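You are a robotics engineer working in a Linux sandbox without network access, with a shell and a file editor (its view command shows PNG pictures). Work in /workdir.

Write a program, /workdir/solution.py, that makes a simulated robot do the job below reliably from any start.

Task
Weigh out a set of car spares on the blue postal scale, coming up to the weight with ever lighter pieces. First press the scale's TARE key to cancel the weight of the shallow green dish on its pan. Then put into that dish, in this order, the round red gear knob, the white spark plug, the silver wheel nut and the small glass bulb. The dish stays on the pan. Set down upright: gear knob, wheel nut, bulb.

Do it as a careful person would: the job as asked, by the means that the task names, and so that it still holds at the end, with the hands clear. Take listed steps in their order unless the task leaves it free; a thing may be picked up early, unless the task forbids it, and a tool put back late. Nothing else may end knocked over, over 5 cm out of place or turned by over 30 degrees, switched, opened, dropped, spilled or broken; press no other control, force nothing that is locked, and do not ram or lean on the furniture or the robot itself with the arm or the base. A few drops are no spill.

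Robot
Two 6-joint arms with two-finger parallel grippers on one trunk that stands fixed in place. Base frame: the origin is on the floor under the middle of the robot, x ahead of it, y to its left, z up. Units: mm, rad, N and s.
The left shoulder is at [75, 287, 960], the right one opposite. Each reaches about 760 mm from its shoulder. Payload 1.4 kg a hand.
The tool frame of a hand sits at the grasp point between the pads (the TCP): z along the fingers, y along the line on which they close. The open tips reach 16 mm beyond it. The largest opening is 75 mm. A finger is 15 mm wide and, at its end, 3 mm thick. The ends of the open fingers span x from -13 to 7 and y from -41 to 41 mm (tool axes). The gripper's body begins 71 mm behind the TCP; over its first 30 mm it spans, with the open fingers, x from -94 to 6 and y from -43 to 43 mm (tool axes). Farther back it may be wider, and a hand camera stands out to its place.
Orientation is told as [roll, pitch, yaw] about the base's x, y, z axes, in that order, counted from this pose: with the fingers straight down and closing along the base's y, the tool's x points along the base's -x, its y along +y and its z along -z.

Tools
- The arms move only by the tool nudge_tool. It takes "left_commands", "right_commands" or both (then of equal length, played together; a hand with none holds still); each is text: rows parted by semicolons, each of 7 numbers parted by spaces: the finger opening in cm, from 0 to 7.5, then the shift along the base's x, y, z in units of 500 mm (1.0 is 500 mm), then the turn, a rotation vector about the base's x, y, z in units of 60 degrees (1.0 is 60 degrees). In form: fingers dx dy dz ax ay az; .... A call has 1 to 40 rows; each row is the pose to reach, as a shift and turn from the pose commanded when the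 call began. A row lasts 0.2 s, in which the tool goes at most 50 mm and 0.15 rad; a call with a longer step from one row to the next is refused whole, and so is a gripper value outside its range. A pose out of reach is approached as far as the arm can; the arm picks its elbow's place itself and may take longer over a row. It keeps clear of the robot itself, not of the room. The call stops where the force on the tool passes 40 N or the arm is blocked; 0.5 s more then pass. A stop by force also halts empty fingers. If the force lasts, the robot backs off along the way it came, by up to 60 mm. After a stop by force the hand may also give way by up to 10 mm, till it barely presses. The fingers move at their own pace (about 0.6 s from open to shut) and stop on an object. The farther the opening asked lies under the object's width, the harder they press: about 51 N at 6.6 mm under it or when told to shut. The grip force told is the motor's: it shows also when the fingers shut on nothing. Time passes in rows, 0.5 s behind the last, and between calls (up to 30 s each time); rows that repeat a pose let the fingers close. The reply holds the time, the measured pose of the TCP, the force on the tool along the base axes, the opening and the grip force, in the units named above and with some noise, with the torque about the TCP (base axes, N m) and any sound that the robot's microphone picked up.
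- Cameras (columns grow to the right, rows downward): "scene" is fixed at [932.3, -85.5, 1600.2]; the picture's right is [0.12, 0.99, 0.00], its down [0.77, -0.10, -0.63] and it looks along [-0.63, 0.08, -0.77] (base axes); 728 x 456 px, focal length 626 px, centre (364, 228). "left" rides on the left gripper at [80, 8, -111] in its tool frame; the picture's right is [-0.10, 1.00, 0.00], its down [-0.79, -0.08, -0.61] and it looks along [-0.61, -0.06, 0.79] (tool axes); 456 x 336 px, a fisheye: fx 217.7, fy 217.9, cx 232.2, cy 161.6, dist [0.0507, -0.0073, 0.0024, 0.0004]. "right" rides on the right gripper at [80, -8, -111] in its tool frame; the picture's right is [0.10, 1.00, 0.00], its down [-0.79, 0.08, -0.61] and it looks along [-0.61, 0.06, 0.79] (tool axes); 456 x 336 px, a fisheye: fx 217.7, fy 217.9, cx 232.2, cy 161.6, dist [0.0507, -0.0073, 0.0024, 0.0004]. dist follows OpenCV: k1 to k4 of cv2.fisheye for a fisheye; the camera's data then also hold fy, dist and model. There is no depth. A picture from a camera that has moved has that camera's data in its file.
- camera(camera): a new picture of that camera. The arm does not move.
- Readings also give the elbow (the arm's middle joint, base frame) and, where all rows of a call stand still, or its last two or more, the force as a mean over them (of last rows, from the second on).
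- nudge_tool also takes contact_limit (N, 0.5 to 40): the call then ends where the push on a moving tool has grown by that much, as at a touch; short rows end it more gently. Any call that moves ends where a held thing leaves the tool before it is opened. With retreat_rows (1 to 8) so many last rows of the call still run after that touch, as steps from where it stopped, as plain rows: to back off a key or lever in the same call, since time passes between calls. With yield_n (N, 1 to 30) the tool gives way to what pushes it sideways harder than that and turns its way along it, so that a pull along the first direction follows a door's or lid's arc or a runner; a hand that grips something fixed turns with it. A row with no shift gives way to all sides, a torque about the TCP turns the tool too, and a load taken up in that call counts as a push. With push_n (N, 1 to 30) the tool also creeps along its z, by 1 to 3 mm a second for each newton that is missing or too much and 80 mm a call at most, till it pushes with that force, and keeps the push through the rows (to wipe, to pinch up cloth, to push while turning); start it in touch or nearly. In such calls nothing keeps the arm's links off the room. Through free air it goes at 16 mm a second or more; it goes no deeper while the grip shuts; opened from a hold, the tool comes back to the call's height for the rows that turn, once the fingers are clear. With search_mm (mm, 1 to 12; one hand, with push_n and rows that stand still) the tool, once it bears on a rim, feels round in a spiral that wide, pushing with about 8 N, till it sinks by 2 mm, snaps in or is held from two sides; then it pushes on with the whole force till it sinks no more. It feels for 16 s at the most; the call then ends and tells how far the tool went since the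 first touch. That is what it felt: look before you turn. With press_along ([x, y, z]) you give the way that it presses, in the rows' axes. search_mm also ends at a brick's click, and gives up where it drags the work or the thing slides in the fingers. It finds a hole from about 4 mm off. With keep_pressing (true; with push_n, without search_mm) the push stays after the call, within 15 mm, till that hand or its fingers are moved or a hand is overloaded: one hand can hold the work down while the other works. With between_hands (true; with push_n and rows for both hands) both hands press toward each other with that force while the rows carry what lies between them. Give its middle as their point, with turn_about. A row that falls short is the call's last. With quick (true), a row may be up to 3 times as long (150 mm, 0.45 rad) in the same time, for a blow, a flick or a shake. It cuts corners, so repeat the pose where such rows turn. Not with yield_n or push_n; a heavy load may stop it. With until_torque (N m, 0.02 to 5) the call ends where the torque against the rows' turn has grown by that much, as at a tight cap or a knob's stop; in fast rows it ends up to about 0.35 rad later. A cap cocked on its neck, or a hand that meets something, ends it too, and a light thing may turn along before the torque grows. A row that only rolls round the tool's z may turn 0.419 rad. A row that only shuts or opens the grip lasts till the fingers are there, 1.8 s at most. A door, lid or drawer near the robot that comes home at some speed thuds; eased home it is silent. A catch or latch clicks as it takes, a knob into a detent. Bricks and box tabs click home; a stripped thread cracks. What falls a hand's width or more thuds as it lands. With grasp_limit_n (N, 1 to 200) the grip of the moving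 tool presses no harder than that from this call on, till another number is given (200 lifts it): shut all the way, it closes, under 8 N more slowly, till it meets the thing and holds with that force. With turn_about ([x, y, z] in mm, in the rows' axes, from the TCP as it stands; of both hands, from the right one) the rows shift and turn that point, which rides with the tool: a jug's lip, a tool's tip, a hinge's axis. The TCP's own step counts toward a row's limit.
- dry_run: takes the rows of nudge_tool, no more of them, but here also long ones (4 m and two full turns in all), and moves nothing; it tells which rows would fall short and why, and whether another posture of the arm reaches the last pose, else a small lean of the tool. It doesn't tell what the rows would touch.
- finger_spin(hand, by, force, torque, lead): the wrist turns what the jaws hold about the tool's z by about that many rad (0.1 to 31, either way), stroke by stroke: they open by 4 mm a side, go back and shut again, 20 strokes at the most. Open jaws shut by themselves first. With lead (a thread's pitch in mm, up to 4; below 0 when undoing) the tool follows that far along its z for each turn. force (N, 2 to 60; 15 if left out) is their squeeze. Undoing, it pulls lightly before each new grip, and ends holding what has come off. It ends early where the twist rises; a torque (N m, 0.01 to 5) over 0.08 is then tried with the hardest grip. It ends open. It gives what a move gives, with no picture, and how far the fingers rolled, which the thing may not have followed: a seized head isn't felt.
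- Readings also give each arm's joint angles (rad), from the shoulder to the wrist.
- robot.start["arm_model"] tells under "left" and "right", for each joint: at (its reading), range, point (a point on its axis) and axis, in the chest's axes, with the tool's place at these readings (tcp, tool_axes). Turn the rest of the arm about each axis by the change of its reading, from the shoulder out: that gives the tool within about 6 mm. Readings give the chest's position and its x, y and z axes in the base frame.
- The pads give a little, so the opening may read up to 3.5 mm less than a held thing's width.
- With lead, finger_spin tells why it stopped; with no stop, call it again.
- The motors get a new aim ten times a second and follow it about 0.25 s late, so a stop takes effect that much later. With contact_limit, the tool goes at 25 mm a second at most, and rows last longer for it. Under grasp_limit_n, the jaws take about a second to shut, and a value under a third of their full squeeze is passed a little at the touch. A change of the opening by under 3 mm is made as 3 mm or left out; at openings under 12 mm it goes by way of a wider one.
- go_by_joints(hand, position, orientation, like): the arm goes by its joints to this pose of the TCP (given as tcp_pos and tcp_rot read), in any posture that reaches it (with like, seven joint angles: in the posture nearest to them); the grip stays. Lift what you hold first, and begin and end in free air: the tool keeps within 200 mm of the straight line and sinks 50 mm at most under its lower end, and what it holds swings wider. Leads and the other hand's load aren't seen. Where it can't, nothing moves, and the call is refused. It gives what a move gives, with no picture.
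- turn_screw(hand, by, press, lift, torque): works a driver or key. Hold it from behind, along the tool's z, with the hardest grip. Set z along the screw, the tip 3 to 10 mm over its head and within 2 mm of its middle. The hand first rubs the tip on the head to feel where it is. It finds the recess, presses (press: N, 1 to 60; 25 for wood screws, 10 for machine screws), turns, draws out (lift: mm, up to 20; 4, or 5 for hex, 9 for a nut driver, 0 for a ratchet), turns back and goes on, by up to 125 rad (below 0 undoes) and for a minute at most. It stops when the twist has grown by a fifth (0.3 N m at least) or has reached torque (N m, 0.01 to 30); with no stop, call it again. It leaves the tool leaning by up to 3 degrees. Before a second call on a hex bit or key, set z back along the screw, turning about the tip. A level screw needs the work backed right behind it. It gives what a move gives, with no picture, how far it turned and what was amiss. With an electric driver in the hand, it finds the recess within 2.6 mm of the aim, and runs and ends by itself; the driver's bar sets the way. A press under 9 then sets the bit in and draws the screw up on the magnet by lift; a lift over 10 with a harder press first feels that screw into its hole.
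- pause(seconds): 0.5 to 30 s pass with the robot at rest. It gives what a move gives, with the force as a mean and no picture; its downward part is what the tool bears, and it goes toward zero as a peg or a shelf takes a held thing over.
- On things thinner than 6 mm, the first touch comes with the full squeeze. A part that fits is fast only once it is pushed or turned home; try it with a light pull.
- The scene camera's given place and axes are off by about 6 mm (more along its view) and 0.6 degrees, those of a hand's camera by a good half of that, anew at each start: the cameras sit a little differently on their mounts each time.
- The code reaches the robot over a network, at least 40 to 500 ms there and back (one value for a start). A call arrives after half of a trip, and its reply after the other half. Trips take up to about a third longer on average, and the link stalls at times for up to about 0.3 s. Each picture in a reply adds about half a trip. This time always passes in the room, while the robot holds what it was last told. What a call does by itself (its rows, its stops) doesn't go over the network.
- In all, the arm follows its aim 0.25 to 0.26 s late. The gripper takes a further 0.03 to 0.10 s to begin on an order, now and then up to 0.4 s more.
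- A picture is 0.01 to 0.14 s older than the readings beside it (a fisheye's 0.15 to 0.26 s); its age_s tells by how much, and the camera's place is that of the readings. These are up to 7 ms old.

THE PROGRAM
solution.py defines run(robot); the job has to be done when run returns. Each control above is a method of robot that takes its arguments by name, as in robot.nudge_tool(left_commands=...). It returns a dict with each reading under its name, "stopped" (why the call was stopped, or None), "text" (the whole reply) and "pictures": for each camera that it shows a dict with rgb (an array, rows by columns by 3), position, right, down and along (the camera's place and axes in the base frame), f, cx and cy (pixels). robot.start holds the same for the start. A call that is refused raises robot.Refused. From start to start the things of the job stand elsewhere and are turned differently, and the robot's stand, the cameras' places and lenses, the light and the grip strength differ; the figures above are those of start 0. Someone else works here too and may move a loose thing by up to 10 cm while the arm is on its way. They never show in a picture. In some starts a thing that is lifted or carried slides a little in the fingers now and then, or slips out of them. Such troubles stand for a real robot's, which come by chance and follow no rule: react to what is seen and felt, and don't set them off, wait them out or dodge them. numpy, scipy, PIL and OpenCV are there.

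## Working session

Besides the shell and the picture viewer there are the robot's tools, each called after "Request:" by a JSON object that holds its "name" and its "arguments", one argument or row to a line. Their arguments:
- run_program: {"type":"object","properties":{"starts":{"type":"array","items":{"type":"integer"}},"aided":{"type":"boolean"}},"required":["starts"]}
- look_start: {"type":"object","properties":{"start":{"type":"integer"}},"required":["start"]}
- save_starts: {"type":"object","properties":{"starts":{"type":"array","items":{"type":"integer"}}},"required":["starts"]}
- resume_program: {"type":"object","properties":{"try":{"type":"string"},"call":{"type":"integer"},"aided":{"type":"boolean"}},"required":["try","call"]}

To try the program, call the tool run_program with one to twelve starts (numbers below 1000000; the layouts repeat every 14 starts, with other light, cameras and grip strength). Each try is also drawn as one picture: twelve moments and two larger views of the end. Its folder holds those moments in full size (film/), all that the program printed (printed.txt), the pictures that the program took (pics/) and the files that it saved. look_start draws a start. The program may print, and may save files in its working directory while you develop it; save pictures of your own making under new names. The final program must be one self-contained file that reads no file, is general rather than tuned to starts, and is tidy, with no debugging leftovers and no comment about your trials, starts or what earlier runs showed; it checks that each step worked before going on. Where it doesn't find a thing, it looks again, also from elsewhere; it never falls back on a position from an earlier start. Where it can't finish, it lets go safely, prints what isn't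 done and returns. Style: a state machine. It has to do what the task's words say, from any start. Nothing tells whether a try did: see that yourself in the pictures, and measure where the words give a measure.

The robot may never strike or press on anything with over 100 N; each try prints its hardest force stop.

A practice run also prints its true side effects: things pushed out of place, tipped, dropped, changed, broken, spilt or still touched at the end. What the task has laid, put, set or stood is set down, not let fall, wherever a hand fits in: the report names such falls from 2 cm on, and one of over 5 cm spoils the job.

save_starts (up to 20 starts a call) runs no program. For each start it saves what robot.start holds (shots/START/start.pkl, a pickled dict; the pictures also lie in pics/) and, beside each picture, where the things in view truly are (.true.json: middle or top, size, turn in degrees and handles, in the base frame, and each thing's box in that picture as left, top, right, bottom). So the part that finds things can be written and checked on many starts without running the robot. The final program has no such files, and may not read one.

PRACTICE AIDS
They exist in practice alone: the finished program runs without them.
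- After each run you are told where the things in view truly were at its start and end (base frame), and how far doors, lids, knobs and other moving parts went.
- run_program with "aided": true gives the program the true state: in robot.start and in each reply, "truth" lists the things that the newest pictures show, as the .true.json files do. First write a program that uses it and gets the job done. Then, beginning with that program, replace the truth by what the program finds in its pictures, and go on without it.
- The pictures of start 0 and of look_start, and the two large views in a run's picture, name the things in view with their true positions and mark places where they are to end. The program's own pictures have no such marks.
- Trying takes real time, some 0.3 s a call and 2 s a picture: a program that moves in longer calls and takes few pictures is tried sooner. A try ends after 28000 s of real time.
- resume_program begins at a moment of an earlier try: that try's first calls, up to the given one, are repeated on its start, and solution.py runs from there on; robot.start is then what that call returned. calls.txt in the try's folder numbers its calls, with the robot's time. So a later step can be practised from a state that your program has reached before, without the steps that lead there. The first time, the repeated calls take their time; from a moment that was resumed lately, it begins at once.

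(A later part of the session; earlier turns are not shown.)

```bash
cd /workdir && python3 dev/rep.py '035*' 2>&1 | tail -40; cat dev/hook.py
```

```text
035_start64 [58 -1]t0 [-18  28]t0 [-56 -20]t0 [ -8 -18]t0 minfit 0.5 mindish 0.82 plans 6 grips 4 Done.
035_start73 [-44 -19]t0 [37 -1]t0 [-45  27]t0 [ 4 19]t0 minfit 0.47 mindish 0.55 plans 6 grips 4 Done.
035_start82 [-53  -2]t0 [ 20 -26]t0 [-2 16]t0 [41 19]t0 minfit 0.39 mindish 0.75 plans 6 grips 4 Done.
  20-22 approach/knob: knob [476   2 804  37   0] d[ 15 -49]
035_start91 [56  2]t0 [-27 -23]t0 [-2 20]t0 [-46  16]t0 minfit 0.38 mindish 0.7 plans 7 grips 4 Done.
035_start92 [56  1]t0 [-18 -20]t0 [-50  22]t0 [-6 14]t0 minfit 0.44 mindish 0.78 plans 7 grips 4 Done.
  53-56 descend/plug: plug [ 596 -153  789  -81    0] d[ 36 -46]
035_start93 [-53 -12]t0 [ 27 -22]t0 [-5 29]t0 [49 13]t0 minfit 0.49 mindish 0.5 plans 7 grips 4 Done.
035_start94 [55  5]t0 [-21  29]t0 [-52  -8]t0 [  4 -22]t0 minfit 0.51 mindish 0.69 plans 6 grips 4 Done.
035_start95 [-51 -11]t0 [ 21 -26]t0 [-6 29]t0 [43 18]t0 minfit 0.5 mindish 0.65 plans 8 grips 4 Done.
  20-22 approach/knob: knob [ 486 -234  804   70    0] d[74 19]
035_start96 [-54  -3]t0 [ 19 -23]t0 [-4 15]t0 [41 17]t0 minfit 0.47 mindish 0.8 plans 5 grips 4 Done.
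035_start97 [ 54 -10]t0 [-25 -21]t0 [-54  19]t0 [-12  21]t0 minfit 0.51 mindish 0.54 plans 6 grips 4 Done.
035_start98 [57 -2]t0 [-20 -24]t0 [ 4 16]t0 [-38  13]t0 minfit 0.5 mindish 0.7 plans 7 grips 4 Done.
035_start99 [58  9]t0 [-22  24]t0 [-42 -18]t0 [ 10 -30]t0 minfit 0.52 mindish 0.83 plans 7 grips 4 Done.


# ======== DEV HOOK
import pickle as _pk, traceback as _tb, time as _tm
import builtins as _bi
_txt=open('trace.txt','w')
def _pr(*a): _bi.print(*a,file=_txt,flush=True)
def print(*a):
    _pr(*a)
    if len(a)==1: _bi.print(*a)
class _Spy:
    def __init__(s,r): s.r=r; s.start=r.start; s.Refused=r.Refused; s.log=[('start',{},r.start)]; s.job=None; s.t=0
    def __getattr__(s,n):
        def f(**kw):
            r=getattr(s.r,n)(**kw); s.log.append((n,kw,r)); s.t=r.get('t',s.t)
            if n=='nudge_tool':
                ex=[l for l in r['text'].split('\n') if any(w in l for w in ('sound','reach','click','thud','heard'))]
                if r['stopped'] or ex: _pr(f'   {[e[:100] for e in ex] or str()}')
            return r
        return f
_fo=fit_outline
def fit_outline(*a,**k):
    global _share
    r=_fo(*a,**k); _share=r[2]; return r
_fix=Arm.fix
def _fix2(self,view,known,*a):
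    res=_fix(self,view,known,*a); S=self.robot
    S.log.append(('fix',dict(side=self.side,ok=res is not None,share=_share,pose=((res or known).p,(res or known).R),cam=(view.pose.p,view.pose.R),hand=(self.pose.p,self.pose.R),offset=self.offset,twist=turn_vector(self.twist),sd=np.sqrt(np.diag(self.doubt)),kind=S.job.kind and S.job.kind.name,dish=known is S.job.desk.dish),None)); S.nfix=getattr(S,'nfix',0)
    return res
_fd=fit_dish
def fit_dish(*a):
    r=_fd(*a); _pr('dish',round(r[2],2)); return r
_rd=read_display
def read_display(*a):
    r=_rd(*a); _pr('display',r); return r
_fr=fit_resting; _seen=[]
def fit_resting(*a):
    r=_fr(*a); _seen.extend(r); return r
_df=Desk.find
def _find(self,*a):
    _seen.clear(); r=_df(self,*a); _pr('fit',r and round(next(s for p,s in _seen if p is r[0]),2)); return r
Desk.find=_find
_td=Arm.touch_down
def _touch(self,pose,spare):
    _td(self,pose,spare); _pr('rest',(self.pose.p-pose.p).round(1))
Arm.touch_down=_touch
_sf=Arm.set_fingers
def _fingers(self,opening,force=None):
    _sf(self,opening,force)
    if force: _pr('width',self.width)
Arm.set_fingers=_fingers
def _ang(R):
    h=bearing(R[:,1])-np.pi/2; z=attitude(h).T@R[:,2]
    return f"h{wrap(h)/DEG:.0f} l{np.arctan2(z[0],-z[2])/DEG:.0f}"+(f" r{np.arcsin(R[2,1])/DEG:.0f}" if abs(R[2,1])>.02 else '')
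def _wrap(name):
    f=getattr(Job,name)
    def g(self):
        S=self.robot; _pr(f'[{sum(l[0] in ("nudge_tool","camera","pause") for l in S.log)}] t={S.t:.0f} {name} {self.kind.name if self.kind else ""}')
        S.log.append(('state',dict(name=name,kind=self.kind and self.kind.name),None))
        r=f(self)
        if (name=='plan' and r.__name__=='approach') or name=='aim':
            s=self.setting; _pr(f'    {s.grip.arm.side[0]} '+(f'{_ang(self.grip_pose().R)} o{s.grip.opening:.0f} {self.desk.things[self.kind].p.round()}' if name=='plan' else '')+f'>{_ang(s.hand.R)} c{s.grip.cost:.0f}/{s.cost:.0f} at {self.desk.dish.local(s.hand.place(s.grip.held.p)).round()}')
        S.log.append(('things',{k.name:(p.p,p.R) for k,p in self.desk.things.items()},None))
        return r
    g.__name__=name; setattr(Job,name,g)
def run(robot):
    Arm.fix=_fix2
    for n in STATES:
        if hasattr(Job,n) and not hasattr(getattr(Job,n),'_w'): _wrap(n); getattr(Job,n)._w=1
    S=_Spy(robot)
    try:
        S.job=Job(S); S.job.run()
    except Exception: _tb.print_exc()
    finally: _pk.dump(S.log,open('log.pkl','wb'))
STATES='survey seek tare plan approach descend close aim carry set_down inspect recover review finish'.split()
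```

```bash
cd /workdir && cat src/b_vision.py
```

```text
# ---------------------------------------------------------------- pictures

def sample(image, pixels):
    """Values of an image at fractional pixels; zero outside it."""
    flat = np.clip(pixels, -9, 9999).reshape(-1, 2).astype(np.float32)
    rows = np.resize(flat, (len(flat) // 1024 + 1, 1024, 2))
    values = cv2.remap(image, rows, None, cv2.INTER_LINEAR)
    return values.reshape(-1, *image.shape[2:])[:len(flat)].reshape(
        pixels.shape[:-1] + image.shape[2:])


def colour_maps(rgb):
    """How much each pixel looks like each material, from 0 to 1."""
    smooth = cv2.GaussianBlur(rgb, (0, 0), 0.6) + 5
    red, green, blue = np.log(smooth).transpose(2, 0, 1)
    a, b = red - green, green - blue
    woody = (a > 0.1) & (a < 0.36) & (b > 0.2) & (b < 0.55) & (red > 4.5)
    wood_a, wood_b = (np.median(a[woody]), np.median(b[woody])) if woody.any() else (0.23, 0.36)
    warmth = (a + b) / (wood_a + wood_b)
    wood_light = np.percentile(green[woody], 40) if woody.any() else 5.0
    dent = cv2.morphologyEx(red, cv2.MORPH_BLACKHAT, np.ones((7, 7), np.uint8))
    maps = {
        "green": ramp(-a, 0.06, 0.2) * ramp(b, -0.02, 0.08),
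        "red": ramp(a - b, 0.12, 0.35) * ramp(a, 0.4, 0.7),
        "brass": ramp(b - wood_b, 0.15, 0.45) * ramp(a - b, 0.0, -0.2),
        "dark": ramp(red - wood_light, -0.9, -1.7),
        "lit": ramp(blue - red, 0.08, 0.2) * ramp(green - wood_light, -0.5, -0.1),
    }
    maps["pale"] = ramp(warmth, 0.75, 0.45) * (1 - maps["green"])
    maps["white"] = maps["pale"] * ramp(blue - wood_light, -1.0, -0.5)
    maps["metal"] = np.maximum(maps["pale"], ramp(dent, 0.25, 0.7)) * (1 - maps["red"])
    maps["ground"] = np.maximum(maps["green"], ramp(warmth, 0.4, 0.7) * ramp(a - wood_a, 0.3, 0.17)
                                * ramp(b - wood_b, 0.4, 0.2))
    return {name: m.astype(np.float32) for name, m in maps.items()}


class View:
    """A picture, with its camera's pose and lens."""

    def __init__(self, picture):
        self.rgb = picture["rgb"].astype(np.float32)
        axes = np.array([picture["right"], picture["down"], picture["along"]]).T
        self.pose = Pose(np.array(picture["position"], float),
                         Rotation.from_matrix(axes).as_matrix())
        self.focal = np.array([picture["f"], picture.get("fy", picture["f"])])
        self.centre = np.array([picture["cx"], picture["cy"]])
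        self.fisheye = None
        self.free = np.zeros(self.rgb.shape[:2], np.float32)
        self.free[2:-2, 2:-2] = 1
        if picture.get("model") == "fisheye":
            self.fisheye = [*picture["dist"][::-1], 1.0]
            rows, columns = np.indices(self.free.shape)
            self.free[np.hypot(columns - self.centre[0], rows - self.centre[1]) > 225] = 0
        self.maps = colour_maps(self.rgb)

    def project(self, points, camera=None):
        seen = (camera or self.pose).local(points)
        if self.fisheye is None:
            return seen[..., :2] / np.maximum(seen[..., 2:], 1) * self.focal + self.centre
        angle = np.arctan2(norm(seen[..., :2]), seen[..., 2])
        radius = angle * np.polyval(self.fisheye, angle ** 2)
        return unit(seen[..., :2]) * radius[..., None] * self.focal + self.centre

    def rays(self, pixels):
        flat = (np.asarray(pixels, float) - self.centre) / self.focal
        radius = norm(flat)
        angle = np.arctan(radius)
        for _ in range(0 if self.fisheye is None else 8):
            angle = radius / np.polyval(self.fisheye, angle ** 2)
        seen = np.concatenate([unit(flat) * np.sin(angle)[..., None], np.cos(angle)[..., None]], -1)
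        return seen @ self.pose.R.T

    def on_level(self, pixels, height):
        rays = self.rays(pixels)
        return self.pose.p + rays * (height - self.pose.p[2]) / np.minimum(rays[..., 2:], -0.02)

    def look_up(self, colour, points, hidden):
        """How much the points have a colour, with a stand-in for those that are hidden."""
        pixels = self.project(points)
        return np.where(sample(self.free, pixels) > 0.9, sample(self.maps[colour], pixels), hidden)

    def visible(self, points):
        return sample(self.free, self.project(points)) > 0.9

    def cover(self, points, margin=2):
        """Mask of the pixels that a convex body hides."""
        mask = np.zeros(self.free.shape, np.uint8)
        corners = np.clip(self.project(points), -2000, 2000).round().astype(np.int32)
        cv2.fillConvexPoly(mask, cv2.convexHull(corners), 1)
        return cv2.dilate(mask, np.ones((2 * margin + 1,) * 2, np.uint8)) > 0

    def hide(self, kind, pose, margin):
        for _, points in kind.pieces:
            self.free[self.cover(pose.place(points), margin)] = 0

    def changes(self, earlier):
        """How much each pixel has changed since an earlier view of this camera, from 0 to 1."""
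        change = cv2.GaussianBlur(np.log(self.rgb + 30) - np.log(earlier.rgb + 30), (0, 0), 0.7)
        shade = cv2.GaussianBlur(np.clip(change, -0.15, 0.15), (0, 0), 8)
        amount = cv2.morphologyEx(norm(change - shade), cv2.MORPH_CLOSE, np.ones((5, 5)))
        return ramp(amount, 0.1, 0.25)

    def only(self, mask):
        """This view, with all that lies outside the mask taken for the ground."""
        view = copy(self)
        view.maps = {colour: values * mask for colour, values in self.maps.items()}
        view.maps["ground"] += 1 - mask
        return view


# ---------------------------------------------------------------- finding things

def likeness(view, kind, centres, axes):
    """How well a kind of thing, at each centre and axis, explains the colours (0 to 1)."""
    distance = norm(centres - view.pose.p)[:, None]
    ray = (centres - view.pose.p) / distance
    across = unit(np.cross(axes, ray) + 1e-6)
    along = np.cross(ray, across)
    margin = 2 + 2 * distance / view.focal[0]
    inside, outside = [], []
    for z, radius, colour in kind.probes:
        middle = centres + z * axes
        inside.append(np.mean([view.look_up(colour, middle + k * radius * across, 0.5)
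                               for k in (-0.25, 0, 0.25)], 0))
        outside += [middle + k * (radius + margin) * across for k in (-1, 1)]
    for sign, (z, radius) in ((-1, kind.balls[0]), (1, kind.balls[-1])):
        outside += [centres + z * axes + (radius + margin) * (
            sign * np.cos(a) * along + np.sin(a) * across) for a in np.arange(-2, 3) * 30 * DEG]
    clear = view.look_up("ground", np.array(outside), 0.75)
    return (0.7 * np.mean(inside, 0) + 0.3 * np.min(inside, 0)) * clear.mean(0) ** 2


def search(view, kind, level, allowed):
    """The few likeliest poses, by colour, of a thing that rests on a level."""
    if kind is KNOB:
        return search_knob(view, level, allowed)
    tilt, height = kind.rests[0]
    z_key, _, colour = min(kind.probes, key=lambda probe: abs(probe[0] - (kind is NUT) * 14))
    step = 1 if view.fisheye is None else 2
    pixels = np.argwhere((view.maps[colour] * view.free)[::step, ::step] > 0.5)[:, ::-1] * step
    spots = view.on_level(pixels, level + height + z_key * np.cos(tilt))
    spots = spots[allowed(spots)]
    spots = spots[np.unique((spots[:, :2] // 3) @ [4096, 1], return_index=True)[1]]
    round_about = spots[:, None] + 26 * attitude(np.arange(8) * np.pi / 4)[:, :, 0]
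    spots = spots[view.look_up("ground", round_about, 0.5).mean(1) > 0.3]
    if not len(spots):
        return []
    index, yaws = grid(np.arange(len(spots)), np.arange(0, 360 if tilt else 1, 10) * DEG)
    axes = attitude(yaws, tilt)[:, :, 2]
    centres = spots[index] - z_key * axes
    scores, found = likeness(view, kind, centres, axes), []
    least = max(0.15, (0.6 if view.fisheye else 0.4) * scores.max())
    while scores.max() > least and len(found) < (3 if view.fisheye else 6):
        top = scores.argmax()
        nearby = (norm(centres - centres[top]) < 18) & (axes @ axes[top] > 0.5)
        alike = ramp(scores / scores[top], 0.85, 1) * nearby
        found.append(Pose(alike @ centres / alike.sum(), attitude(bearing(alike @ axes), tilt)))
        scores[nearby] = 0
    return found


def search_knob(view, level, allowed):
    """The likely places of the knob's ball: red patches of a size that suits this level."""
    red = cv2.morphologyEx((view.maps["red"] > 0.3).astype(np.uint8), cv2.MORPH_OPEN,
                           np.ones((3, 3), np.uint8))
    found = []
    for contour in cv2.findContours(red, cv2.RETR_EXTERNAL, cv2.CHAIN_APPROX_NONE)[0]:
        if len(contour) > 30:
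            patch = cv2.drawContours(np.zeros_like(red), [contour], 0, 1, cv2.FILLED)
            depth = cv2.distanceTransform(patch, cv2.DIST_L2, 5)
            pixel = np.argwhere(depth > 0.7 * depth.max()).mean(0)[::-1]
            distance = view.focal[0] * np.sqrt(1500 / patch.sum())
            ball = view.pose.p + view.rays(pixel) * distance
            resting = view.on_level(pixel, level + 27)
            if abs(ball[2] - resting[2]) < 14 + 0.16 * distance and allowed(resting):
                found.append(Pose(ball if view.fisheye else resting, np.eye(3)))
    return found


def search_dish(view):
    """A first guess of the dish's pose: the green patch that is most like its rim."""
    green = cv2.morphologyEx((view.maps["green"] > 0.5).astype(np.uint8), cv2.MORPH_OPEN,
                             np.ones((5, 5), np.uint8))
    best, least = None, 60.0
    for contour in cv2.findContours(green, cv2.RETR_EXTERNAL, cv2.CHAIN_APPROX_NONE)[0]:
        rim = view.on_level(contour[:, 0], DISH_FLOOR + 5)[:, :2].astype(np.float32)
        centre, size, angle = cv2.minAreaRect(rim)
        middle = np.array([*centre, DISH_FLOOR])
        misfit = abs(max(size) - 172) + abs(min(size) - 122)
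        if misfit < least and 200 < middle[0] < 800 and abs(middle[1]) < 500:
            yaw = (angle + 90 * (size[1] > size[0])) * DEG
            yaw += np.pi * (abs(wrap(yaw - bearing(middle))) > np.pi / 2)
            best, least = Pose(middle, attitude(yaw)), misfit
    return best


# ---------------------------------------------------------------- fitting outlines

def outline(view, camera, pieces, pose):
    """Points on a body's outline (in its own frame), their outward pixel normals and pieces."""
    middle = unit(np.vstack([pose.place(p) for _, p in pieces]).mean(0) - camera.p)
    facing = Pose(camera.p, attitude(bearing(middle), np.arccos(middle[2])))

    def flatten(points):
        seen = facing.local(pose.place(points))
        return (300 * seen[:, :2] / np.maximum(seen[:, 2:], 1)).astype(np.float32)

    loops = [p[cv2.convexHull(flatten(p), returnPoints=False)[:, 0]] for _, p in pieces]
    hulls = [flatten(loop) for loop in loops]
    found = []
    for k, loop in enumerate(loops):
        loop = np.vstack([loop, loop[:1]])
        pixels = view.project(pose.place(loop), camera)
        run = np.r_[0, np.cumsum(norm(np.diff(pixels, axis=0)) + 1e-6)]
        marks = np.arange(0.01, run[-1] - 0.02, max(1.5, run[-1] / 150))
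        points, ahead = (np.stack([np.interp(at, run, column) for column in loop.T], 1)
                         for at in (marks, marks + 0.01))
        tangent = unit(view.project(pose.place(ahead), camera)
                       - view.project(pose.place(points), camera))
        bare = [all(cv2.pointPolygonTest(hull, point, True) < -1.5
                    for j, hull in enumerate(hulls) if j != k)
                for point in flatten(points).tolist()]
        found.append(np.c_[points, tangent[:, 1], -tangent[:, 0], np.full(len(points), k)][bare])
    found = np.vstack(found)
    return found[:, :3], found[:, 3:5], found[:, 5].astype(int)


def find_edges(view, pixels, normals, colours, reach):
    """How far along each normal the body ends (px), and how clearly (0 to 1)."""
    offsets = np.arange(-reach - 3, reach + 3.1, 0.5)
    lines = pixels[:, None] + normals[:, None] * offsets[:, None]
    if reach > 2:
        body = np.zeros(lines.shape[:2], np.float32)
        for colour in set(colours):
            body[colours == colour] = sample(view.maps[colour], lines[colours == colour])
    else:
        rgb = sample(view.rgb, lines)
        behind = rgb[:, -3:].mean(1, keepdims=True)
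        change = rgb - behind
        shade = np.sum(change * unit(behind), -1, keepdims=True)
        body = norm(change - 0.8 * shade * unit(behind)) / 30
    taps = np.arange(-5, 6) * 0.5
    kernel = -taps * np.exp(-taps ** 2 / 1.6)
    fall = cv2.filter2D(body, -1, kernel[None] / kernel[:5].sum())[:, 5:-5]
    favoured = fall[:, 1:-1] * (1 - 0.3 * (offsets[6:-6] / reach) ** 2)
    rows, peak = np.arange(len(fall)), favoured.argmax(1) + 1
    before, top, after = (fall[rows, peak + k] for k in (-1, 0, 1))
    shift = 0.25 * (before - after) / np.minimum(before - 2 * top + after, -1e-6)
    shift = offsets[5:-5][peak] + np.clip(shift, -0.5, 0.5)
    near_edge = pixels[:, None] + normals[:, None] * (shift[:, None] + [-2, 0, 2])[..., None]
    valid = (sample(view.free, near_edge).min(1) > 0.9) & (np.abs(shift) < reach + 0.2)
    return shift, ramp(top, 0.1, 0.4) * valid


def fit_sighting(view, seen, poses, covariance, range_error):
    """Fit a state x, with this prior covariance, whose poses(x) are those of camera and body,
    to the pose at which the view shows the body. Returns the state and its covariance."""
    def misfit(x):
        camera, body = poses(x)
        shown = view.pose.times(camera.inverse()).times(body)
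        stretch = norm(seen.p - view.pose.p) / norm(shown.p - view.pose.p) - 1
        return np.r_[(view.project(seen.p) - view.project(shown.p)) / 0.6, stretch / range_error,
                     turn_vector(seen.R @ shown.R.T)[2] / (2 * DEG)]

    state = np.zeros(len(covariance))
    for _ in range(3):
        slopes = np.transpose([misfit(state) - misfit(state + 1e-3 * e)
                               for e in np.eye(len(state))]) / 1e-3
        gain = covariance @ slopes.T @ np.linalg.inv(slopes @ covariance @ slopes.T + np.eye(4))
        state = gain @ (misfit(state) + slopes @ state)
    return state, covariance - gain @ slopes @ covariance


def fit_outline(view, pieces, poses, covariance, reaches, start):
    """Likewise fit the state to the body's outline, seeking edges within ever fewer pixels.

    Also returns the share of the visible outline that was found.
    """
    size = len(covariance)
    spread = np.linalg.cholesky(covariance + 1e-12 * np.eye(size))
    colours = np.array([colour for colour, _ in pieces])
    state = np.linalg.solve(spread, start)

    def pixels_at(x, points):
        camera, body = poses(spread @ x)
        return view.project(body.place(points), camera)

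    def pixel_slopes(points):
        return np.stack([pixels_at(state + 0.01 * e, points) - pixels_at(state, points)
                         for e in np.eye(size)], -1) / 0.01

    for reach in reaches:
        camera, body = poses(spread @ state)
        points, normals, piece = outline(view, camera, pieces, body)
        pixels = pixels_at(state, points)
        shift, clarity = find_edges(view, pixels, normals, colours[piece], reach)
        if clarity.sum() < 5:
            return np.zeros(size), covariance, 0.0
        # Blur makes each piece look a little fatter or thinner, which is fitted along.
        slopes = np.c_[np.einsum("nk,nks->ns", normals, pixel_slopes(points)),
                       0.4 * np.eye(len(pieces))[piece]]
        prior = np.r_[state, np.zeros(len(pieces))]
        noise, step = max(0.35, reach / 5), np.zeros(len(prior))
        for leeway in (4, 3, 2, 2, 1.5, 1.5):
            misfit = shift - slopes @ step
            weight = clarity / (1 + (misfit / (leeway * noise)) ** 2) / noise ** 2
            weight *= min(1.0, 30 / clarity.sum())
            information = np.eye(len(prior)) + slopes.T @ (slopes * weight[:, None])
            step = np.linalg.solve(information, slopes.T @ (weight * shift) - prior)
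        state += step[:size]
        in_view = sample(view.free, pixels) > 0.9
        share = np.sum(clarity * (np.abs(misfit) < 1)) / max(in_view.sum(), 0.2 * len(in_view))
    return spread @ state, spread @ np.linalg.inv(information)[:size, :size] @ spread.T, share


def refine(view, pieces, pose, spreads, reaches=(6, 4, 3, 2, 1.5, 1.5)):
    """Fit a body's pose, given how far it may shift and turn along and about each axis."""
    def poses(x):
        return view.pose, Pose(pose.p + x[:3], turn(x[3:]) @ pose.R)

    covariance = np.diag(np.square(spreads))
    state, _, share = fit_outline(view, pieces, poses, covariance, reaches, np.zeros(6))
    return poses(state)[1], share


def edge_directions(view):
    """For each pixel: the doubled direction across its edge, scaled by the edge's clarity,
    and a credit where the pixel is hidden."""
    down, right = np.gradient(cv2.GaussianBlur(np.log(view.rgb + 20), (0, 0), 0.5), axis=(0, 1))
    tensor = np.dstack([part.mean(2) for part in (right ** 2 - down ** 2, 2 * right * down,
                                                  right ** 2 + down ** 2)])
    tensor = cv2.GaussianBlur(tensor, (0, 0), 0.5)
    size = np.sqrt(tensor[..., 2]) + 1e-6
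    scale = view.free / size / (cv2.dilate(size, np.ones((3, 3))) + 0.02)
    return np.dstack([tensor[..., :2] * scale[..., None], 0.25 * (1 - view.free)])


def edge_score(directions, pixels, normals):
    """How well the picture's edges at these pixels run across the normals, weighted by length."""
    angle, weight = 2 * bearing(normals), norm(normals) / norm(normals).sum()
    wanted = np.c_[np.cos(angle) * weight, np.sin(angle) * weight, weight]
    return np.einsum("...nk,nk->...", sample(directions, pixels), wanted)


def foot_score(view, directions, knob):
    """Above zero if the knob's foot shows against its ball as it would in this pose, else below."""
    if knob.local(view.pose.p)[2] > KNOB.ends[0]:
        return 0.0
    rim = view.project(knob.place(lathe([(KNOB.ends[0], 10.4)], 36)))
    normals = unit((np.roll(rim, 1, 0) - np.roll(rim, -1, 0))[:, ::-1] * [1, -1])
    inner = np.argsort(norm(rim - view.project(knob.p)))[:14]
    return max(edge_score(directions, (rim + shift * normals)[inner], normals[inner])
               for shift in (-1, 0, 1)) - 0.35


def fit_knob(view, ball):
    """Fit the knob, standing and fallen every way; returns the poses with their scores."""
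    region = view.cover(ball + lathe([(-42, 18), (-18, 42), (18, 42), (42, 18)], 8)) * view.free
    red = cv2.morphologyEx(view.maps["red"], cv2.MORPH_CLOSE, np.ones((7, 7))) * region
    directions, fits = edge_directions(view), []
    for tilt, _ in KNOB.rests:
        for R in attitude(np.arange(0, 360 if tilt else 1, 15) * DEG, tilt):
            pose, share = refine(view, KNOB.pieces, Pose(ball, R), [10] * 3 + [0.06] * 3)
            shape = region * np.any([view.cover(pose.place(p), 0) for _, p in KNOB.pieces], 0)
            overlap = np.minimum(shape, red).sum() / (np.maximum(shape, red).sum() + 1)
            askew = abs(tilt_of(pose.R[:, 2]) - tilt)
            score = share * overlap + 0.3 * (foot_score(view, directions, pose) - askew)
            if tilt:
                R, score = attitude(bearing(pose.R[:, 2]), tilt), score - 0.06 - 0.025 * tilt
            fits.append((Pose(pose.p, R), score))
    return fits


def match(view, kind, poses, reach, step):
    """Slide each pose about in the picture; returns the best and its score.

    What counts is that its edges run like the picture's, that the nut's base is plain, and
    in part that the colours are right: shiny things take theirs from all round.
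    """
    directions = edge_directions(view)
    starts, ends, *faces = dashes(kind.creases)
    shifts = np.transpose(grid(*[np.arange(-reach, reach + 0.01, step)] * 2))
    best = (None, -1.0)
    for pose in poses:
        shown = np.any(np.sum((pose.local(view.pose.p) - starts) * faces, -1) > 0, 0)
        a, b = (view.project(pose.place(points[shown])) for points in (starts, ends))
        pixels, normals = (a + b) / 2, (b - a)[:, ::-1] * [1, -1]
        if kind is not NUT:
            rim, outward, _ = outline(view, view.pose, kind.pieces, pose)
            pixels = np.vstack([pixels, view.project(pose.place(rim))])
            normals = np.vstack([normals, 1.5 * outward])
        scores = edge_score(directions, pixels + shifts[:, None], normals)
        if kind is NUT and (facing := unit(pose.p - view.pose.p) @ pose.R[:, 2]) > 0:
            base = view.project(pose.place(lathe([(-9, 4), (-9, 7)], 12))) + shifts[:, None]
            marks = (norm(sample(directions, base)[..., :2]) ** 2
                     + 0.3 * sample(view.maps["pale"], base))
            scores -= facing * (marks.mean(1) - 0.14)
        tops = np.argsort(-scores)[:40]
        centres = view.pose.p + norm(pose.p - view.pose.p) * view.rays(
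            view.project(pose.p) + shifts[tops])
        scores = scores[tops] + 0.25 * likeness(view, kind, centres, pose.R[:, 2])
        if scores.max() > best[1]:
            best = (Pose(centres[scores.argmax()], pose.R), scores.max())
    return best


def match_thing(view, kind, near, yaws, rolls=(0,), within=9):
    """Fit a plug, nut or bulb within some mm of a pose, turned and rolled by about these angles."""
    def variants(pose, turns, rolls, stretches):
        return [Pose(view.pose.p + (pose.p - view.pose.p) * stretch,
                     attitude(yaw * DEG) @ pose.R @ attitude(roll * DEG))
                for yaw, roll, stretch in product(turns, rolls, stretches)]

    pose, reach = near, within * view.focal[0] / max(100, norm(near.p - view.pose.p))
    for *changes, reach, step in ((yaws, rolls, (0.94, 1, 1.06), reach, 1),
                                  ((-6, -3, 0, 3, 6), [0], (0.97, 1, 1.03), 2, 0.5),
                                  ((-1.5, 0, 1.5), [0], (0.98, 1, 1.02), 1, 0.25)):
        pose, score = match(view, kind, variants(pose, *changes), reach, step)
    return pose, score


def fit_resting(view, kind, near, may_have_fallen):
    """The poses in which a thing may rest near this one, each with how well it fits."""
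    if kind is KNOB:
        return fit_knob(view, near.p)
    if kind is not NUT:
        return [match_thing(view, kind, near, range(-16, 17, 4), (0, 30)[:1 + may_have_fallen])]
    stands = NUT.right_way_up(near)
    fits = [match_thing(view, NUT, near if stands else Pose(near.p, np.eye(3)), range(-24, 25, 12))]
    if may_have_fallen:
        lying = Pose(near.p, attitude(NUT.yaw(near), 90 * DEG))
        fits += [match_thing(view, NUT, lying, yaws, (0, 30), 14)
                 for yaws in (range(-15, 16, 15), range(30, 331, 15))]
    return fits


def fit_dish(view, dish, poses, covariance):
    """Fit a state, as in fit_sighting, to the outlines of the dish and the display."""
    starts = [np.zeros(len(covariance)),
              fit_sighting(view, aim_at_green(view, dish), poses, covariance, 0.1)[0]]
    fits = [fit_outline(view, [DISH], poses, covariance, (24, 16, 10, 6, 4, 3), x) for x in starts]
    return fit_outline(view, [DISH, DISPLAY], poses, covariance, (3, 1.5, 1.5),
                       max(fits, key=lambda fit: fit[2])[0])


def find_fingertip(view, point, clutter):
    """The pixel at which a dark wedge ends near this point, amid no more clutter than this."""
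    corner = view.project(point).astype(int) - 20
    patch = view.rgb[corner[1]:corner[1] + 42, corner[0]:corner[0] + 40]
    patch = cv2.resize(2 * patch.max(2) - patch.min(2), None, None, 4, 4, cv2.INTER_CUBIC)
    dark, light = np.percentile(patch[-12:], 12), np.median(patch[:80])
    if light - dark < 50:
        return None
    shade = ramp(ramp(patch, light, dark), 0.25, 0.75)
    _, labels = cv2.connectedComponents((shade > 0.5).astype(np.uint8))
    finger = labels == np.bincount(labels[-1], labels[-1] > 0).argmax()
    rows, columns = np.nonzero(finger)
    end = np.array([columns[rows < rows.min() + 8].mean(), rows.min() - 0.5])
    near = norm(np.dstack(np.indices(patch.shape)[::-1]) - end) < 40
    plain = np.abs(shade - finger)[near].mean() < clutter and rows.min() > 12
    return corner + end / 4 - 0.375 if plain and 0.19 < finger[near].mean() < 0.28 else None


def locate_dish(view, known=None):
    """The dish's pose, or None. It is sought first where it is known to have been."""
    for guess in filter(None, (known, search_dish(view))):
        dish, share = refine(view, [DISH], guess, [20] * 3 + [0.02, 0.02, 0.1], (12, 8, 6, 4, 3, 3))
        if share > 0.7:
            middle = view.on_level(view.project(dish.p), DISH_FLOOR)
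            return Pose(middle, attitude(bearing(dish.R[:, 0])))
    return None


def aim_at_green(view, dish):
    """The dish, swung about the camera onto the green patch that lies nearest to it."""
    expected = view.cover(dish.place(DISH[1]), 0) & (view.free > 0)
    _, patches = cv2.connectedComponents((view.maps["green"] > 0.5).astype(np.uint8))
    nearby = patches[view.cover(dish.place(DISH[1]), 30) & (view.free > 0)]
    if not nearby.any() or not expected.any():
        return dish
    green = (patches == np.bincount(nearby, nearby > 0).argmax()) & (view.free > 0)
    swing = turn(np.cross(*(unit(view.rays(np.argwhere(mask)[:, ::-1]).mean(0))
                            for mask in (expected, green))))
    return Pose(view.pose.p + swing @ (dish.p - view.pose.p), swing @ dish.R)


def read_display(view, dish):
    """How long the lit text on the display is (mm), or None if the display is hidden."""
    x, y = np.meshgrid(np.arange(-125.0, -108), np.arange(-16.0, 68))
    points = dish.place(np.stack([x, y, np.full(x.shape, DECK - DISH_FLOOR)], -1))
    lit = np.flatnonzero(view.look_up("lit", points, 0).max(1) > 0.5)
    return int(np.ptp(lit)) if len(lit) and view.visible(points).mean() > 0.9 else None
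```

```bash
cd /workdir && cat src/c_arm.py
```

```text
# ---------------------------------------------------------------- the arms

OPEN = 75.0
FINGERTIP = np.array([4.5, 0, 15.5])
JOINTS = [0, 1, 3, 4, 5, 6]
LEAST_BEND = 0.315      # a straighter elbow does not follow its aim
MOST_CROSSING = 0.97    # swung farther inward, an arm meets the parked one
JOINT_PLAY = np.array([4, 14, 9, 6, 5, 6]) / 1000   # by which friction makes a joint trail
# Sections of a finger: tool z, tool x of its back edge, thickness. Its front edge is at x = 7.
FINGER = np.array([(16, -2, 3), (12, -9, 3), (6, -12, 4.5), (-3, -18, 6), (-16, -28, 10),
                   (-30, -39, 16), (-45, -52, 22), (-60, -70, 25)])
# Spheres (x, y, z, radius) round the gripper's body, the wrist, and the camera on its stalk.
HAND_BODY = np.array([(x, y, -85, 24) for x in (-14, -76) for y in (-45, 0, 45)]
                     + [(-44, 0, -135, 42), (-44, 0, -190, 55), (20, 0, -125, 16),
                        (55, 0, -125, 16), (92, 0, -117, 26)], float)


def finger_points(opening, side):
    return np.array([(x, side * (opening / 2 + out), z) for z, back, thick in FINGER
                     for x in (back, 7) for out in (0, thick)])


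def hand_spheres(opening):
    """Spheres round the hand, and along the line on which its fingertips close."""
    fingers = [(x, side * (opening + thick) / 2, z, thick / 2) for z, back, thick in FINGER
               for x in (back + thick / 3, 7 - thick / 3) for side in (-1, 1)]
    between = [(2, y, 14.5, 1.5) for y in np.linspace(-opening, opening, 7) * 3 / 8]
    return np.vstack([fingers, between, HAND_BODY])


class Hindered(Exception):
    """A step did not go as planned."""


class Arm:
    """One arm: its kinematics, its moves and its camera.

    Poses given to it and told by it are true ones. It learns from pictures of things at
    known places by how much its readings are off.
    """

    def __init__(self, robot, side):
        self.robot, self.side, self.sign = robot, side, 1 if side == "left" else -1
        start, model = robot.start, robot.start["arm_model"][side]
        chest = Pose(np.array(start["chest position"]), np.array(start["chest axes"]).T)
        self.home = np.array(model["at"])[JOINTS]
        self.low, self.high = np.array(model["range"])[JOINTS].T
        self.low[2] = LEAST_BEND
        self.pivots = chest.place(np.array(model["point"])[JOINTS])
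        self.axes = unit(np.array(model["axis"])[JOINTS] @ chest.R.T)
        self.home_tool = chest.times(Pose(np.array(model["tcp"]), np.array(model["tool_axes"]).T))
        self.take(start)
        self.opening = OPEN
        self.lead = np.zeros(6)       # by how much the joints' aims are ahead of the joints
        self.surplus = np.zeros(6)    # and by how much more, after moves that hardly got on
        self.offset, self.twist = np.zeros(3), np.eye(3)
        self.doubt = np.diag(np.square([12, 12, 10, 4 * DEG, 4 * DEG, 4 * DEG, 1, 1, 1]))
        self.landmark, self.last_fix = None, self.read
        view = View(start["pictures"][side])
        self.mount = self.read.inverse().times(view.pose)
        self.seats = self.mount.p + np.transpose(grid(*[np.arange(-12, 12.1, 0.5)] * 3))
        self.misfits = (norm(self.seats - self.mount.p) / 4.5) ** 2
        self.calibrate_mount(view)

    def take(self, reply):
        side = self.side
        self.q = np.array(reply[side + "_joint angles"])[JOINTS]
        self.width, self.squeeze = reply[side + "_gripper_width"], reply[side + "_gripper_force"]
        self.support = reply[side + "_force"][2]
        self.read = Pose(np.array(reply[side + "_tcp_pos"]), Rotation.from_euler(
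            "xyz", reply[side + "_tcp_rot"]).as_matrix() @ TOOL_DOWN)

    @property
    def pose(self):
        return Pose(self.read.p + self.offset, self.read.R @ self.rolled(self.twist, self.q))

    def rolled(self, twist, q):
        """A twist in the hand's axes. It arises ahead of the last joint and does not roll along."""
        roll = turn_about(UP, self.sign * q[..., 5])
        return roll @ twist @ np.swapaxes(roll, -1, -2)

    def outward(self, points):
        """The bearing of points from the shoulder."""
        return bearing(points - self.pivots[0])

    def swing_direction(self, point):
        """The way that a point goes when the shoulder alone raises it."""
        return unit(np.cross(point - self.pivots[1], attitude(self.outward(point))[:, 1]))

    # -- kinematics, for many joint vectors at once

    def chain(self, q):
        """Tool positions and axes as they would be read, and the Jacobians."""
        R, shift = np.tile(np.eye(3), (len(q), 1, 1)), np.zeros((len(q), 3))
        pivots, axes = [], []
        for pivot, axis, angle in zip(self.pivots, self.axes, (q - self.home).T):
            pivots.append(R @ pivot + shift)
            axes.append(R @ axis)
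            R = R @ turn_about(axis, angle)
            shift = pivots[-1] - R @ pivot
        p = R @ self.home_tool.p + shift
        columns = np.concatenate([np.cross(axes, p - np.array(pivots)), axes], -1)
        return p, R @ self.home_tool.R, columns.transpose(1, 2, 0)

    def forward(self, q):
        """True tool positions and axes, and the Jacobians."""
        p, R, jacobians = self.chain(q)
        return p + self.offset, R @ self.rolled(self.twist, q), jacobians

    def inverse(self, p, R, wanted=True):
        """Joint vectors for these poses, and the room (rad) that each leaves to the limits."""
        q = np.tile([0, 0.9, 1.3, 0.4, np.pi / 2, 0], (len(p), 1))
        swing = self.outward(p - 100 * R[:, :, 2] - 44 * R[:, :, 0])
        heading = bearing(R[:, :, 1]) - np.pi / 2
        q[:, 0], q[:, 5] = -self.sign * swing, self.sign * wrap(heading - swing)
        weights = np.array([1, 1, 1, 200, 200, 200.0])
        wrist = p - 150 * R[:, :, 2] - 44 * R[:, :, 0]
        miss = np.full(len(p), 100.0)
        busy = np.flatnonzero(wanted & (norm(wrist - self.pivots[1]) < 620))
        for _ in range(16):
            if not len(busy):
                break
            at, axes, J = self.forward(q[busy])
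            error = np.c_[p[busy] - at, turn_vector(R[busy] @ axes.transpose(0, 2, 1))] * weights
            miss[busy] = norm(error)
            Jt = J.transpose(0, 2, 1) * weights
            step = np.linalg.solve(Jt @ Jt.transpose(0, 2, 1) + 25 * np.eye(6),
                                   Jt @ error[..., None])[..., 0]
            step /= np.maximum(1, np.abs(step).max(1, keepdims=True) / 0.5)
            q[busy] = np.clip(q[busy] + step, self.low, self.high)
            busy = busy[(miss[busy] > 0.05) & (np.abs(step).max(1) > 1e-4)]
        room = np.c_[q - self.low, self.high - q, 4 * (MOST_CROSSING - q[:, 0])].min(1)
        return q, np.where(miss < 0.5, room, -miss / 100)

    def reaches(self, pose):
        return self.inverse(pose.p[None], pose.R[None])[1][0] > 0.07

    def joints_for(self, pose):
        q, room = self.inverse(pose.p[None], pose.R[None])
        if room[0] < -0.04:
            raise Hindered(f"a pose is out of the {self.side} arm's reach")
        return q[0]

    # -- moves

    def nudge(self, rows, **options):
        text = ";".join(" ".join(f"{value:.6f}" for value in [self.opening / 10, *row])
                        for row in rows)
        reply = self.robot.nudge_tool(**{self.side + "_commands": text}, **options)
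        self.take(reply)
        if reply["stopped"] or "out of reach" in reply["text"]:
            self.lead, self.surplus = np.zeros((2, 6))
            raise Hindered(reply["stopped"] or f"the {self.side} arm fell short")

    def drive(self, aims):
        """Shift the joints' aims, a row for each, from the first of these to the last."""
        p, R, _ = self.chain(np.vstack([aims, aims[-1]]))
        for first in range(0, len(p) - 1, 40):
            part = slice(first + 1, first + 41)
            self.nudge(np.c_[(p[part] - p[first]) / 500,
                             turn_vector(R[part] @ R[first].T) / (60 * DEG)])

    def follow(self, waypoints, pace):
        """Go through these joint vectors at so many mm a row, leading each joint by its play."""
        aims, at, lead, start = [self.q + self.lead], self.q, self.lead, self.read.p[2]
        for q in waypoints:
            lead = np.where(np.abs(q - at) > 0.001, np.sign(q - at) * JOINT_PLAY, lead)
            p, R, _ = self.chain(np.linspace(aims[-1], q + lead, 9))
            turns = norm(turn_vector(R[1:] @ R[:-1].transpose(0, 2, 1)))
            count = int(8 * max(norm(np.diff(p, axis=0)).max() / pace, turns.max() / 0.13)) + 1
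            aims += list(np.linspace(aims[-1], q + lead, count + 1)[1:])
            at = q
        self.drive(aims)
        self.lead = np.clip(aims[-1] - self.q, -JOINT_PLAY, JOINT_PLAY)
        self.surplus += aims[-1] - self.q - self.lead
        self.surplus *= abs(self.read.p[2] - start) < 4
        if self.support > 6.5 and self.read.p[2] > self.chain(aims[-1][None])[0][0, 2] + 5:
            raise Hindered(f"the {self.side} hand came down on something")

    def move(self, pose, pace=35.0, tolerance=12.0):
        """Move, and move again as long as the hand has not got there."""
        for _ in range(4):
            self.follow([self.joints_for(pose)], pace)
            if norm(self.pose.p - pose.p) < tolerance:
                return

    def swung(self, q, height):
        """These joint angles, with the shoulder turned so that the hand rises by this much."""
        slope = self.forward(q.reshape(-1, 6))[2][:, 2, 1]
        return q + np.eye(6)[1] * height / slope.reshape(*q.shape[:-1], 1)

    def steer(self, lead, rows):
        """Shift the joints' aims, in so many rows, till they lead by this much."""
        aims = np.linspace(self.q + self.lead, self.q + lead, rows + 1)
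        self.drive(aims)
        self.lead = aims[-1] - self.q

    def come_down(self, pose, heights):
        """Pass through the places from which swings down by these heights would end at the pose."""
        self.follow([self.swung(self.joints_for(pose), height) for height in heights], pace=12)

    def line_up(self, pose, height):
        """Come down to this height, and correct till a swing from there would end at the pose.

        Returns False if the hand is held up even there.
        """
        for _ in range(4):
            self.come_down(pose, [height])
            if self.pose.p[2] > pose.p[2] + height + 4 and not (self.dip(11) or self.dip(7)):
                return False
            landing = self.swung(self.q, pose.p[2] - self.pose.p[2])
            if norm(self.forward(landing[None])[0][0] - pose.p) < 1.5:
                break
        return True

    def dip(self, depth, rows=3):
        """Swing down with the shoulder alone; tells whether the hand went along.

        Thus it can only lag behind because it is held up, and not because a joint turns back
        and sticks.
        """
        height, lead = self.read.p[2], self.lead.copy()
        lead[1] = max(lead[1], JOINT_PLAY[1])
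        self.steer(self.swung(self.q, -depth) - self.q + lead, rows)
        return height - self.read.p[2] > 2.5

    def ease_off(self):
        """Stop pressing on what the hand has come to rest on."""
        self.lead, self.surplus = self.lead + self.surplus, np.zeros(6)
        self.steer(np.zeros(6), 2)

    def rise(self, height):
        """Swing the hand up by this much."""
        goal = self.read.p[2] + height
        for _ in range(5):
            if goal - self.read.p[2] > 6:
                self.follow([self.swung(self.q, goal - self.read.p[2])], pace=10)

    def touch_down(self, pose, spare):
        """Come to rest at this pose, or over it, or up to so many mm under it."""
        if not self.line_up(pose, 12):
            return self.ease_off()
        self.dip(self.pose.p[2] - pose.p[2] - 1, rows=5)
        self.sink(pose.p[2] - spare)

    def sink(self, lowest):
        """Swing down in small steps till the hand is held up."""
        while self.dip(7, 3):
            if self.pose.p[2] < lowest:
                raise Hindered("the hand met nothing to rest on")
        self.ease_off()

    def rests_on(self, level):
        """Take note that the fingertips touch this level."""
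        tips = np.vstack([finger_points(self.width, side)[:8] for side in (-1, 1)])
        excess = self.pose.place(tips)[:, 2].min() - level - 1
        if excess > 11:
            raise Hindered("a finger came down on something")
        doubt = self.doubt + np.diag([1, 1, 4] + [DEG ** 2] * 3 + [0] * 3)
        gain = doubt[2] / (doubt[2, 2] + 0.3)
        self.offset = self.offset - gain[:3] * excess
        self.doubt, self.last_fix = doubt - np.outer(gain, doubt[2]), self.read

    def press(self, force):
        self.nudge(np.zeros((2 + force // 2, 6)), push_n=force, press_along=[0, 0, -1])
        self.lead, self.surplus = np.zeros((2, 6))

    def holds(self):
        return self.opening == 0 and self.width > 4 and self.squeeze > 2

    def check_hold(self):
        if not self.holds():
            raise Hindered("the fingers have lost their hold")

    def set_fingers(self, opening, force=None):
        self.opening = opening
        options = {} if force is None else {"grasp_limit_n": force}
        self.nudge(np.zeros((3, 6)), **options)

    # -- seeing

    def look(self):
        view = View(self.robot.camera(camera=self.side)["pictures"][self.side])
        self.calibrate_mount(view)
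        view.pose = self.mount
        for side in (-1, 1):
            finger = finger_points(self.width, side)
            for first in range(0, len(finger) - 4, 4):
                view.free[view.cover(finger[first:first + 8])] = 0
        view.free[int(view.project([0, 0, -52])[1]):] = 0
        view.pose = self.pose.times(self.mount)
        return view

    def calibrate_mount(self, view):
        """Shift the camera on its mount to where it agrees best with all views of the fingertips.

        Shut fingers, which are shown to it against the dish, are trusted the most.
        """
        view.pose, shut = self.mount, self.width < 2
        for y in [0] if shut else [-39.2, 39.2] if self.width > OPEN - 2 else []:
            tip = np.array([5.2, y, 16])
            if (pixel := find_fingertip(view, tip, 0.2 if shut else 0.06)) is not None:
                misses = norm(np.cross(tip - self.seats, view.rays(pixel)))
                self.misfits += np.minimum(misses / 0.8, 4 if shut else 2.5) ** 2
        shift = self.seats[self.misfits.argmin()] - self.mount.p
        self.mount, self.offset = self.mount.shifted(shift), self.offset - self.pose.R @ shift

    def fix(self, view, known, spreads, fit):
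        """Correct the hand's pose, and a body's place and yaw, by a picture of the body.

        The spreads tell how well the body's place (mm) and yaw are known beforehand, and
        fit(poses, covariance) gives the correction. Returns the body's pose, or None.
        """
        way = norm(self.read.p - self.last_fix.p) + 120 * norm(
            turn_vector(self.read.R @ self.last_fix.R.T))
        doubt = self.doubt + np.diag(np.square(
            [0.6 + 0.025 * way] * 3 + [(0.1 + 0.004 * way) * DEG] * 3 + [0.1, 0.1, 0.001]))
        if self.landmark is not known:
            doubt[6:], doubt[:, 6:] = 0, 0
            doubt[6:, 6:] = np.diag(np.square([spreads[0], spreads[0], spreads[1]]))
        hand = self.pose

        def poses(x):
            axes = hand.R @ self.rolled(turn(x[3:6]), self.q)
            return (Pose(hand.p + x[:3], axes).times(self.mount),
                    Pose(known.p + [x[6], x[7], 0], turn_about(UP, x[8]) @ known.R))

        state, doubt = fit(poses, doubt)
        if state is None:
            return None
        self.offset, self.twist = self.offset + state[:3], self.twist @ turn(state[3:6])
        view.pose, self.landmark = poses(state)
        self.doubt, self.last_fix = (doubt + doubt.T) / 2, self.read
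        return self.landmark
```

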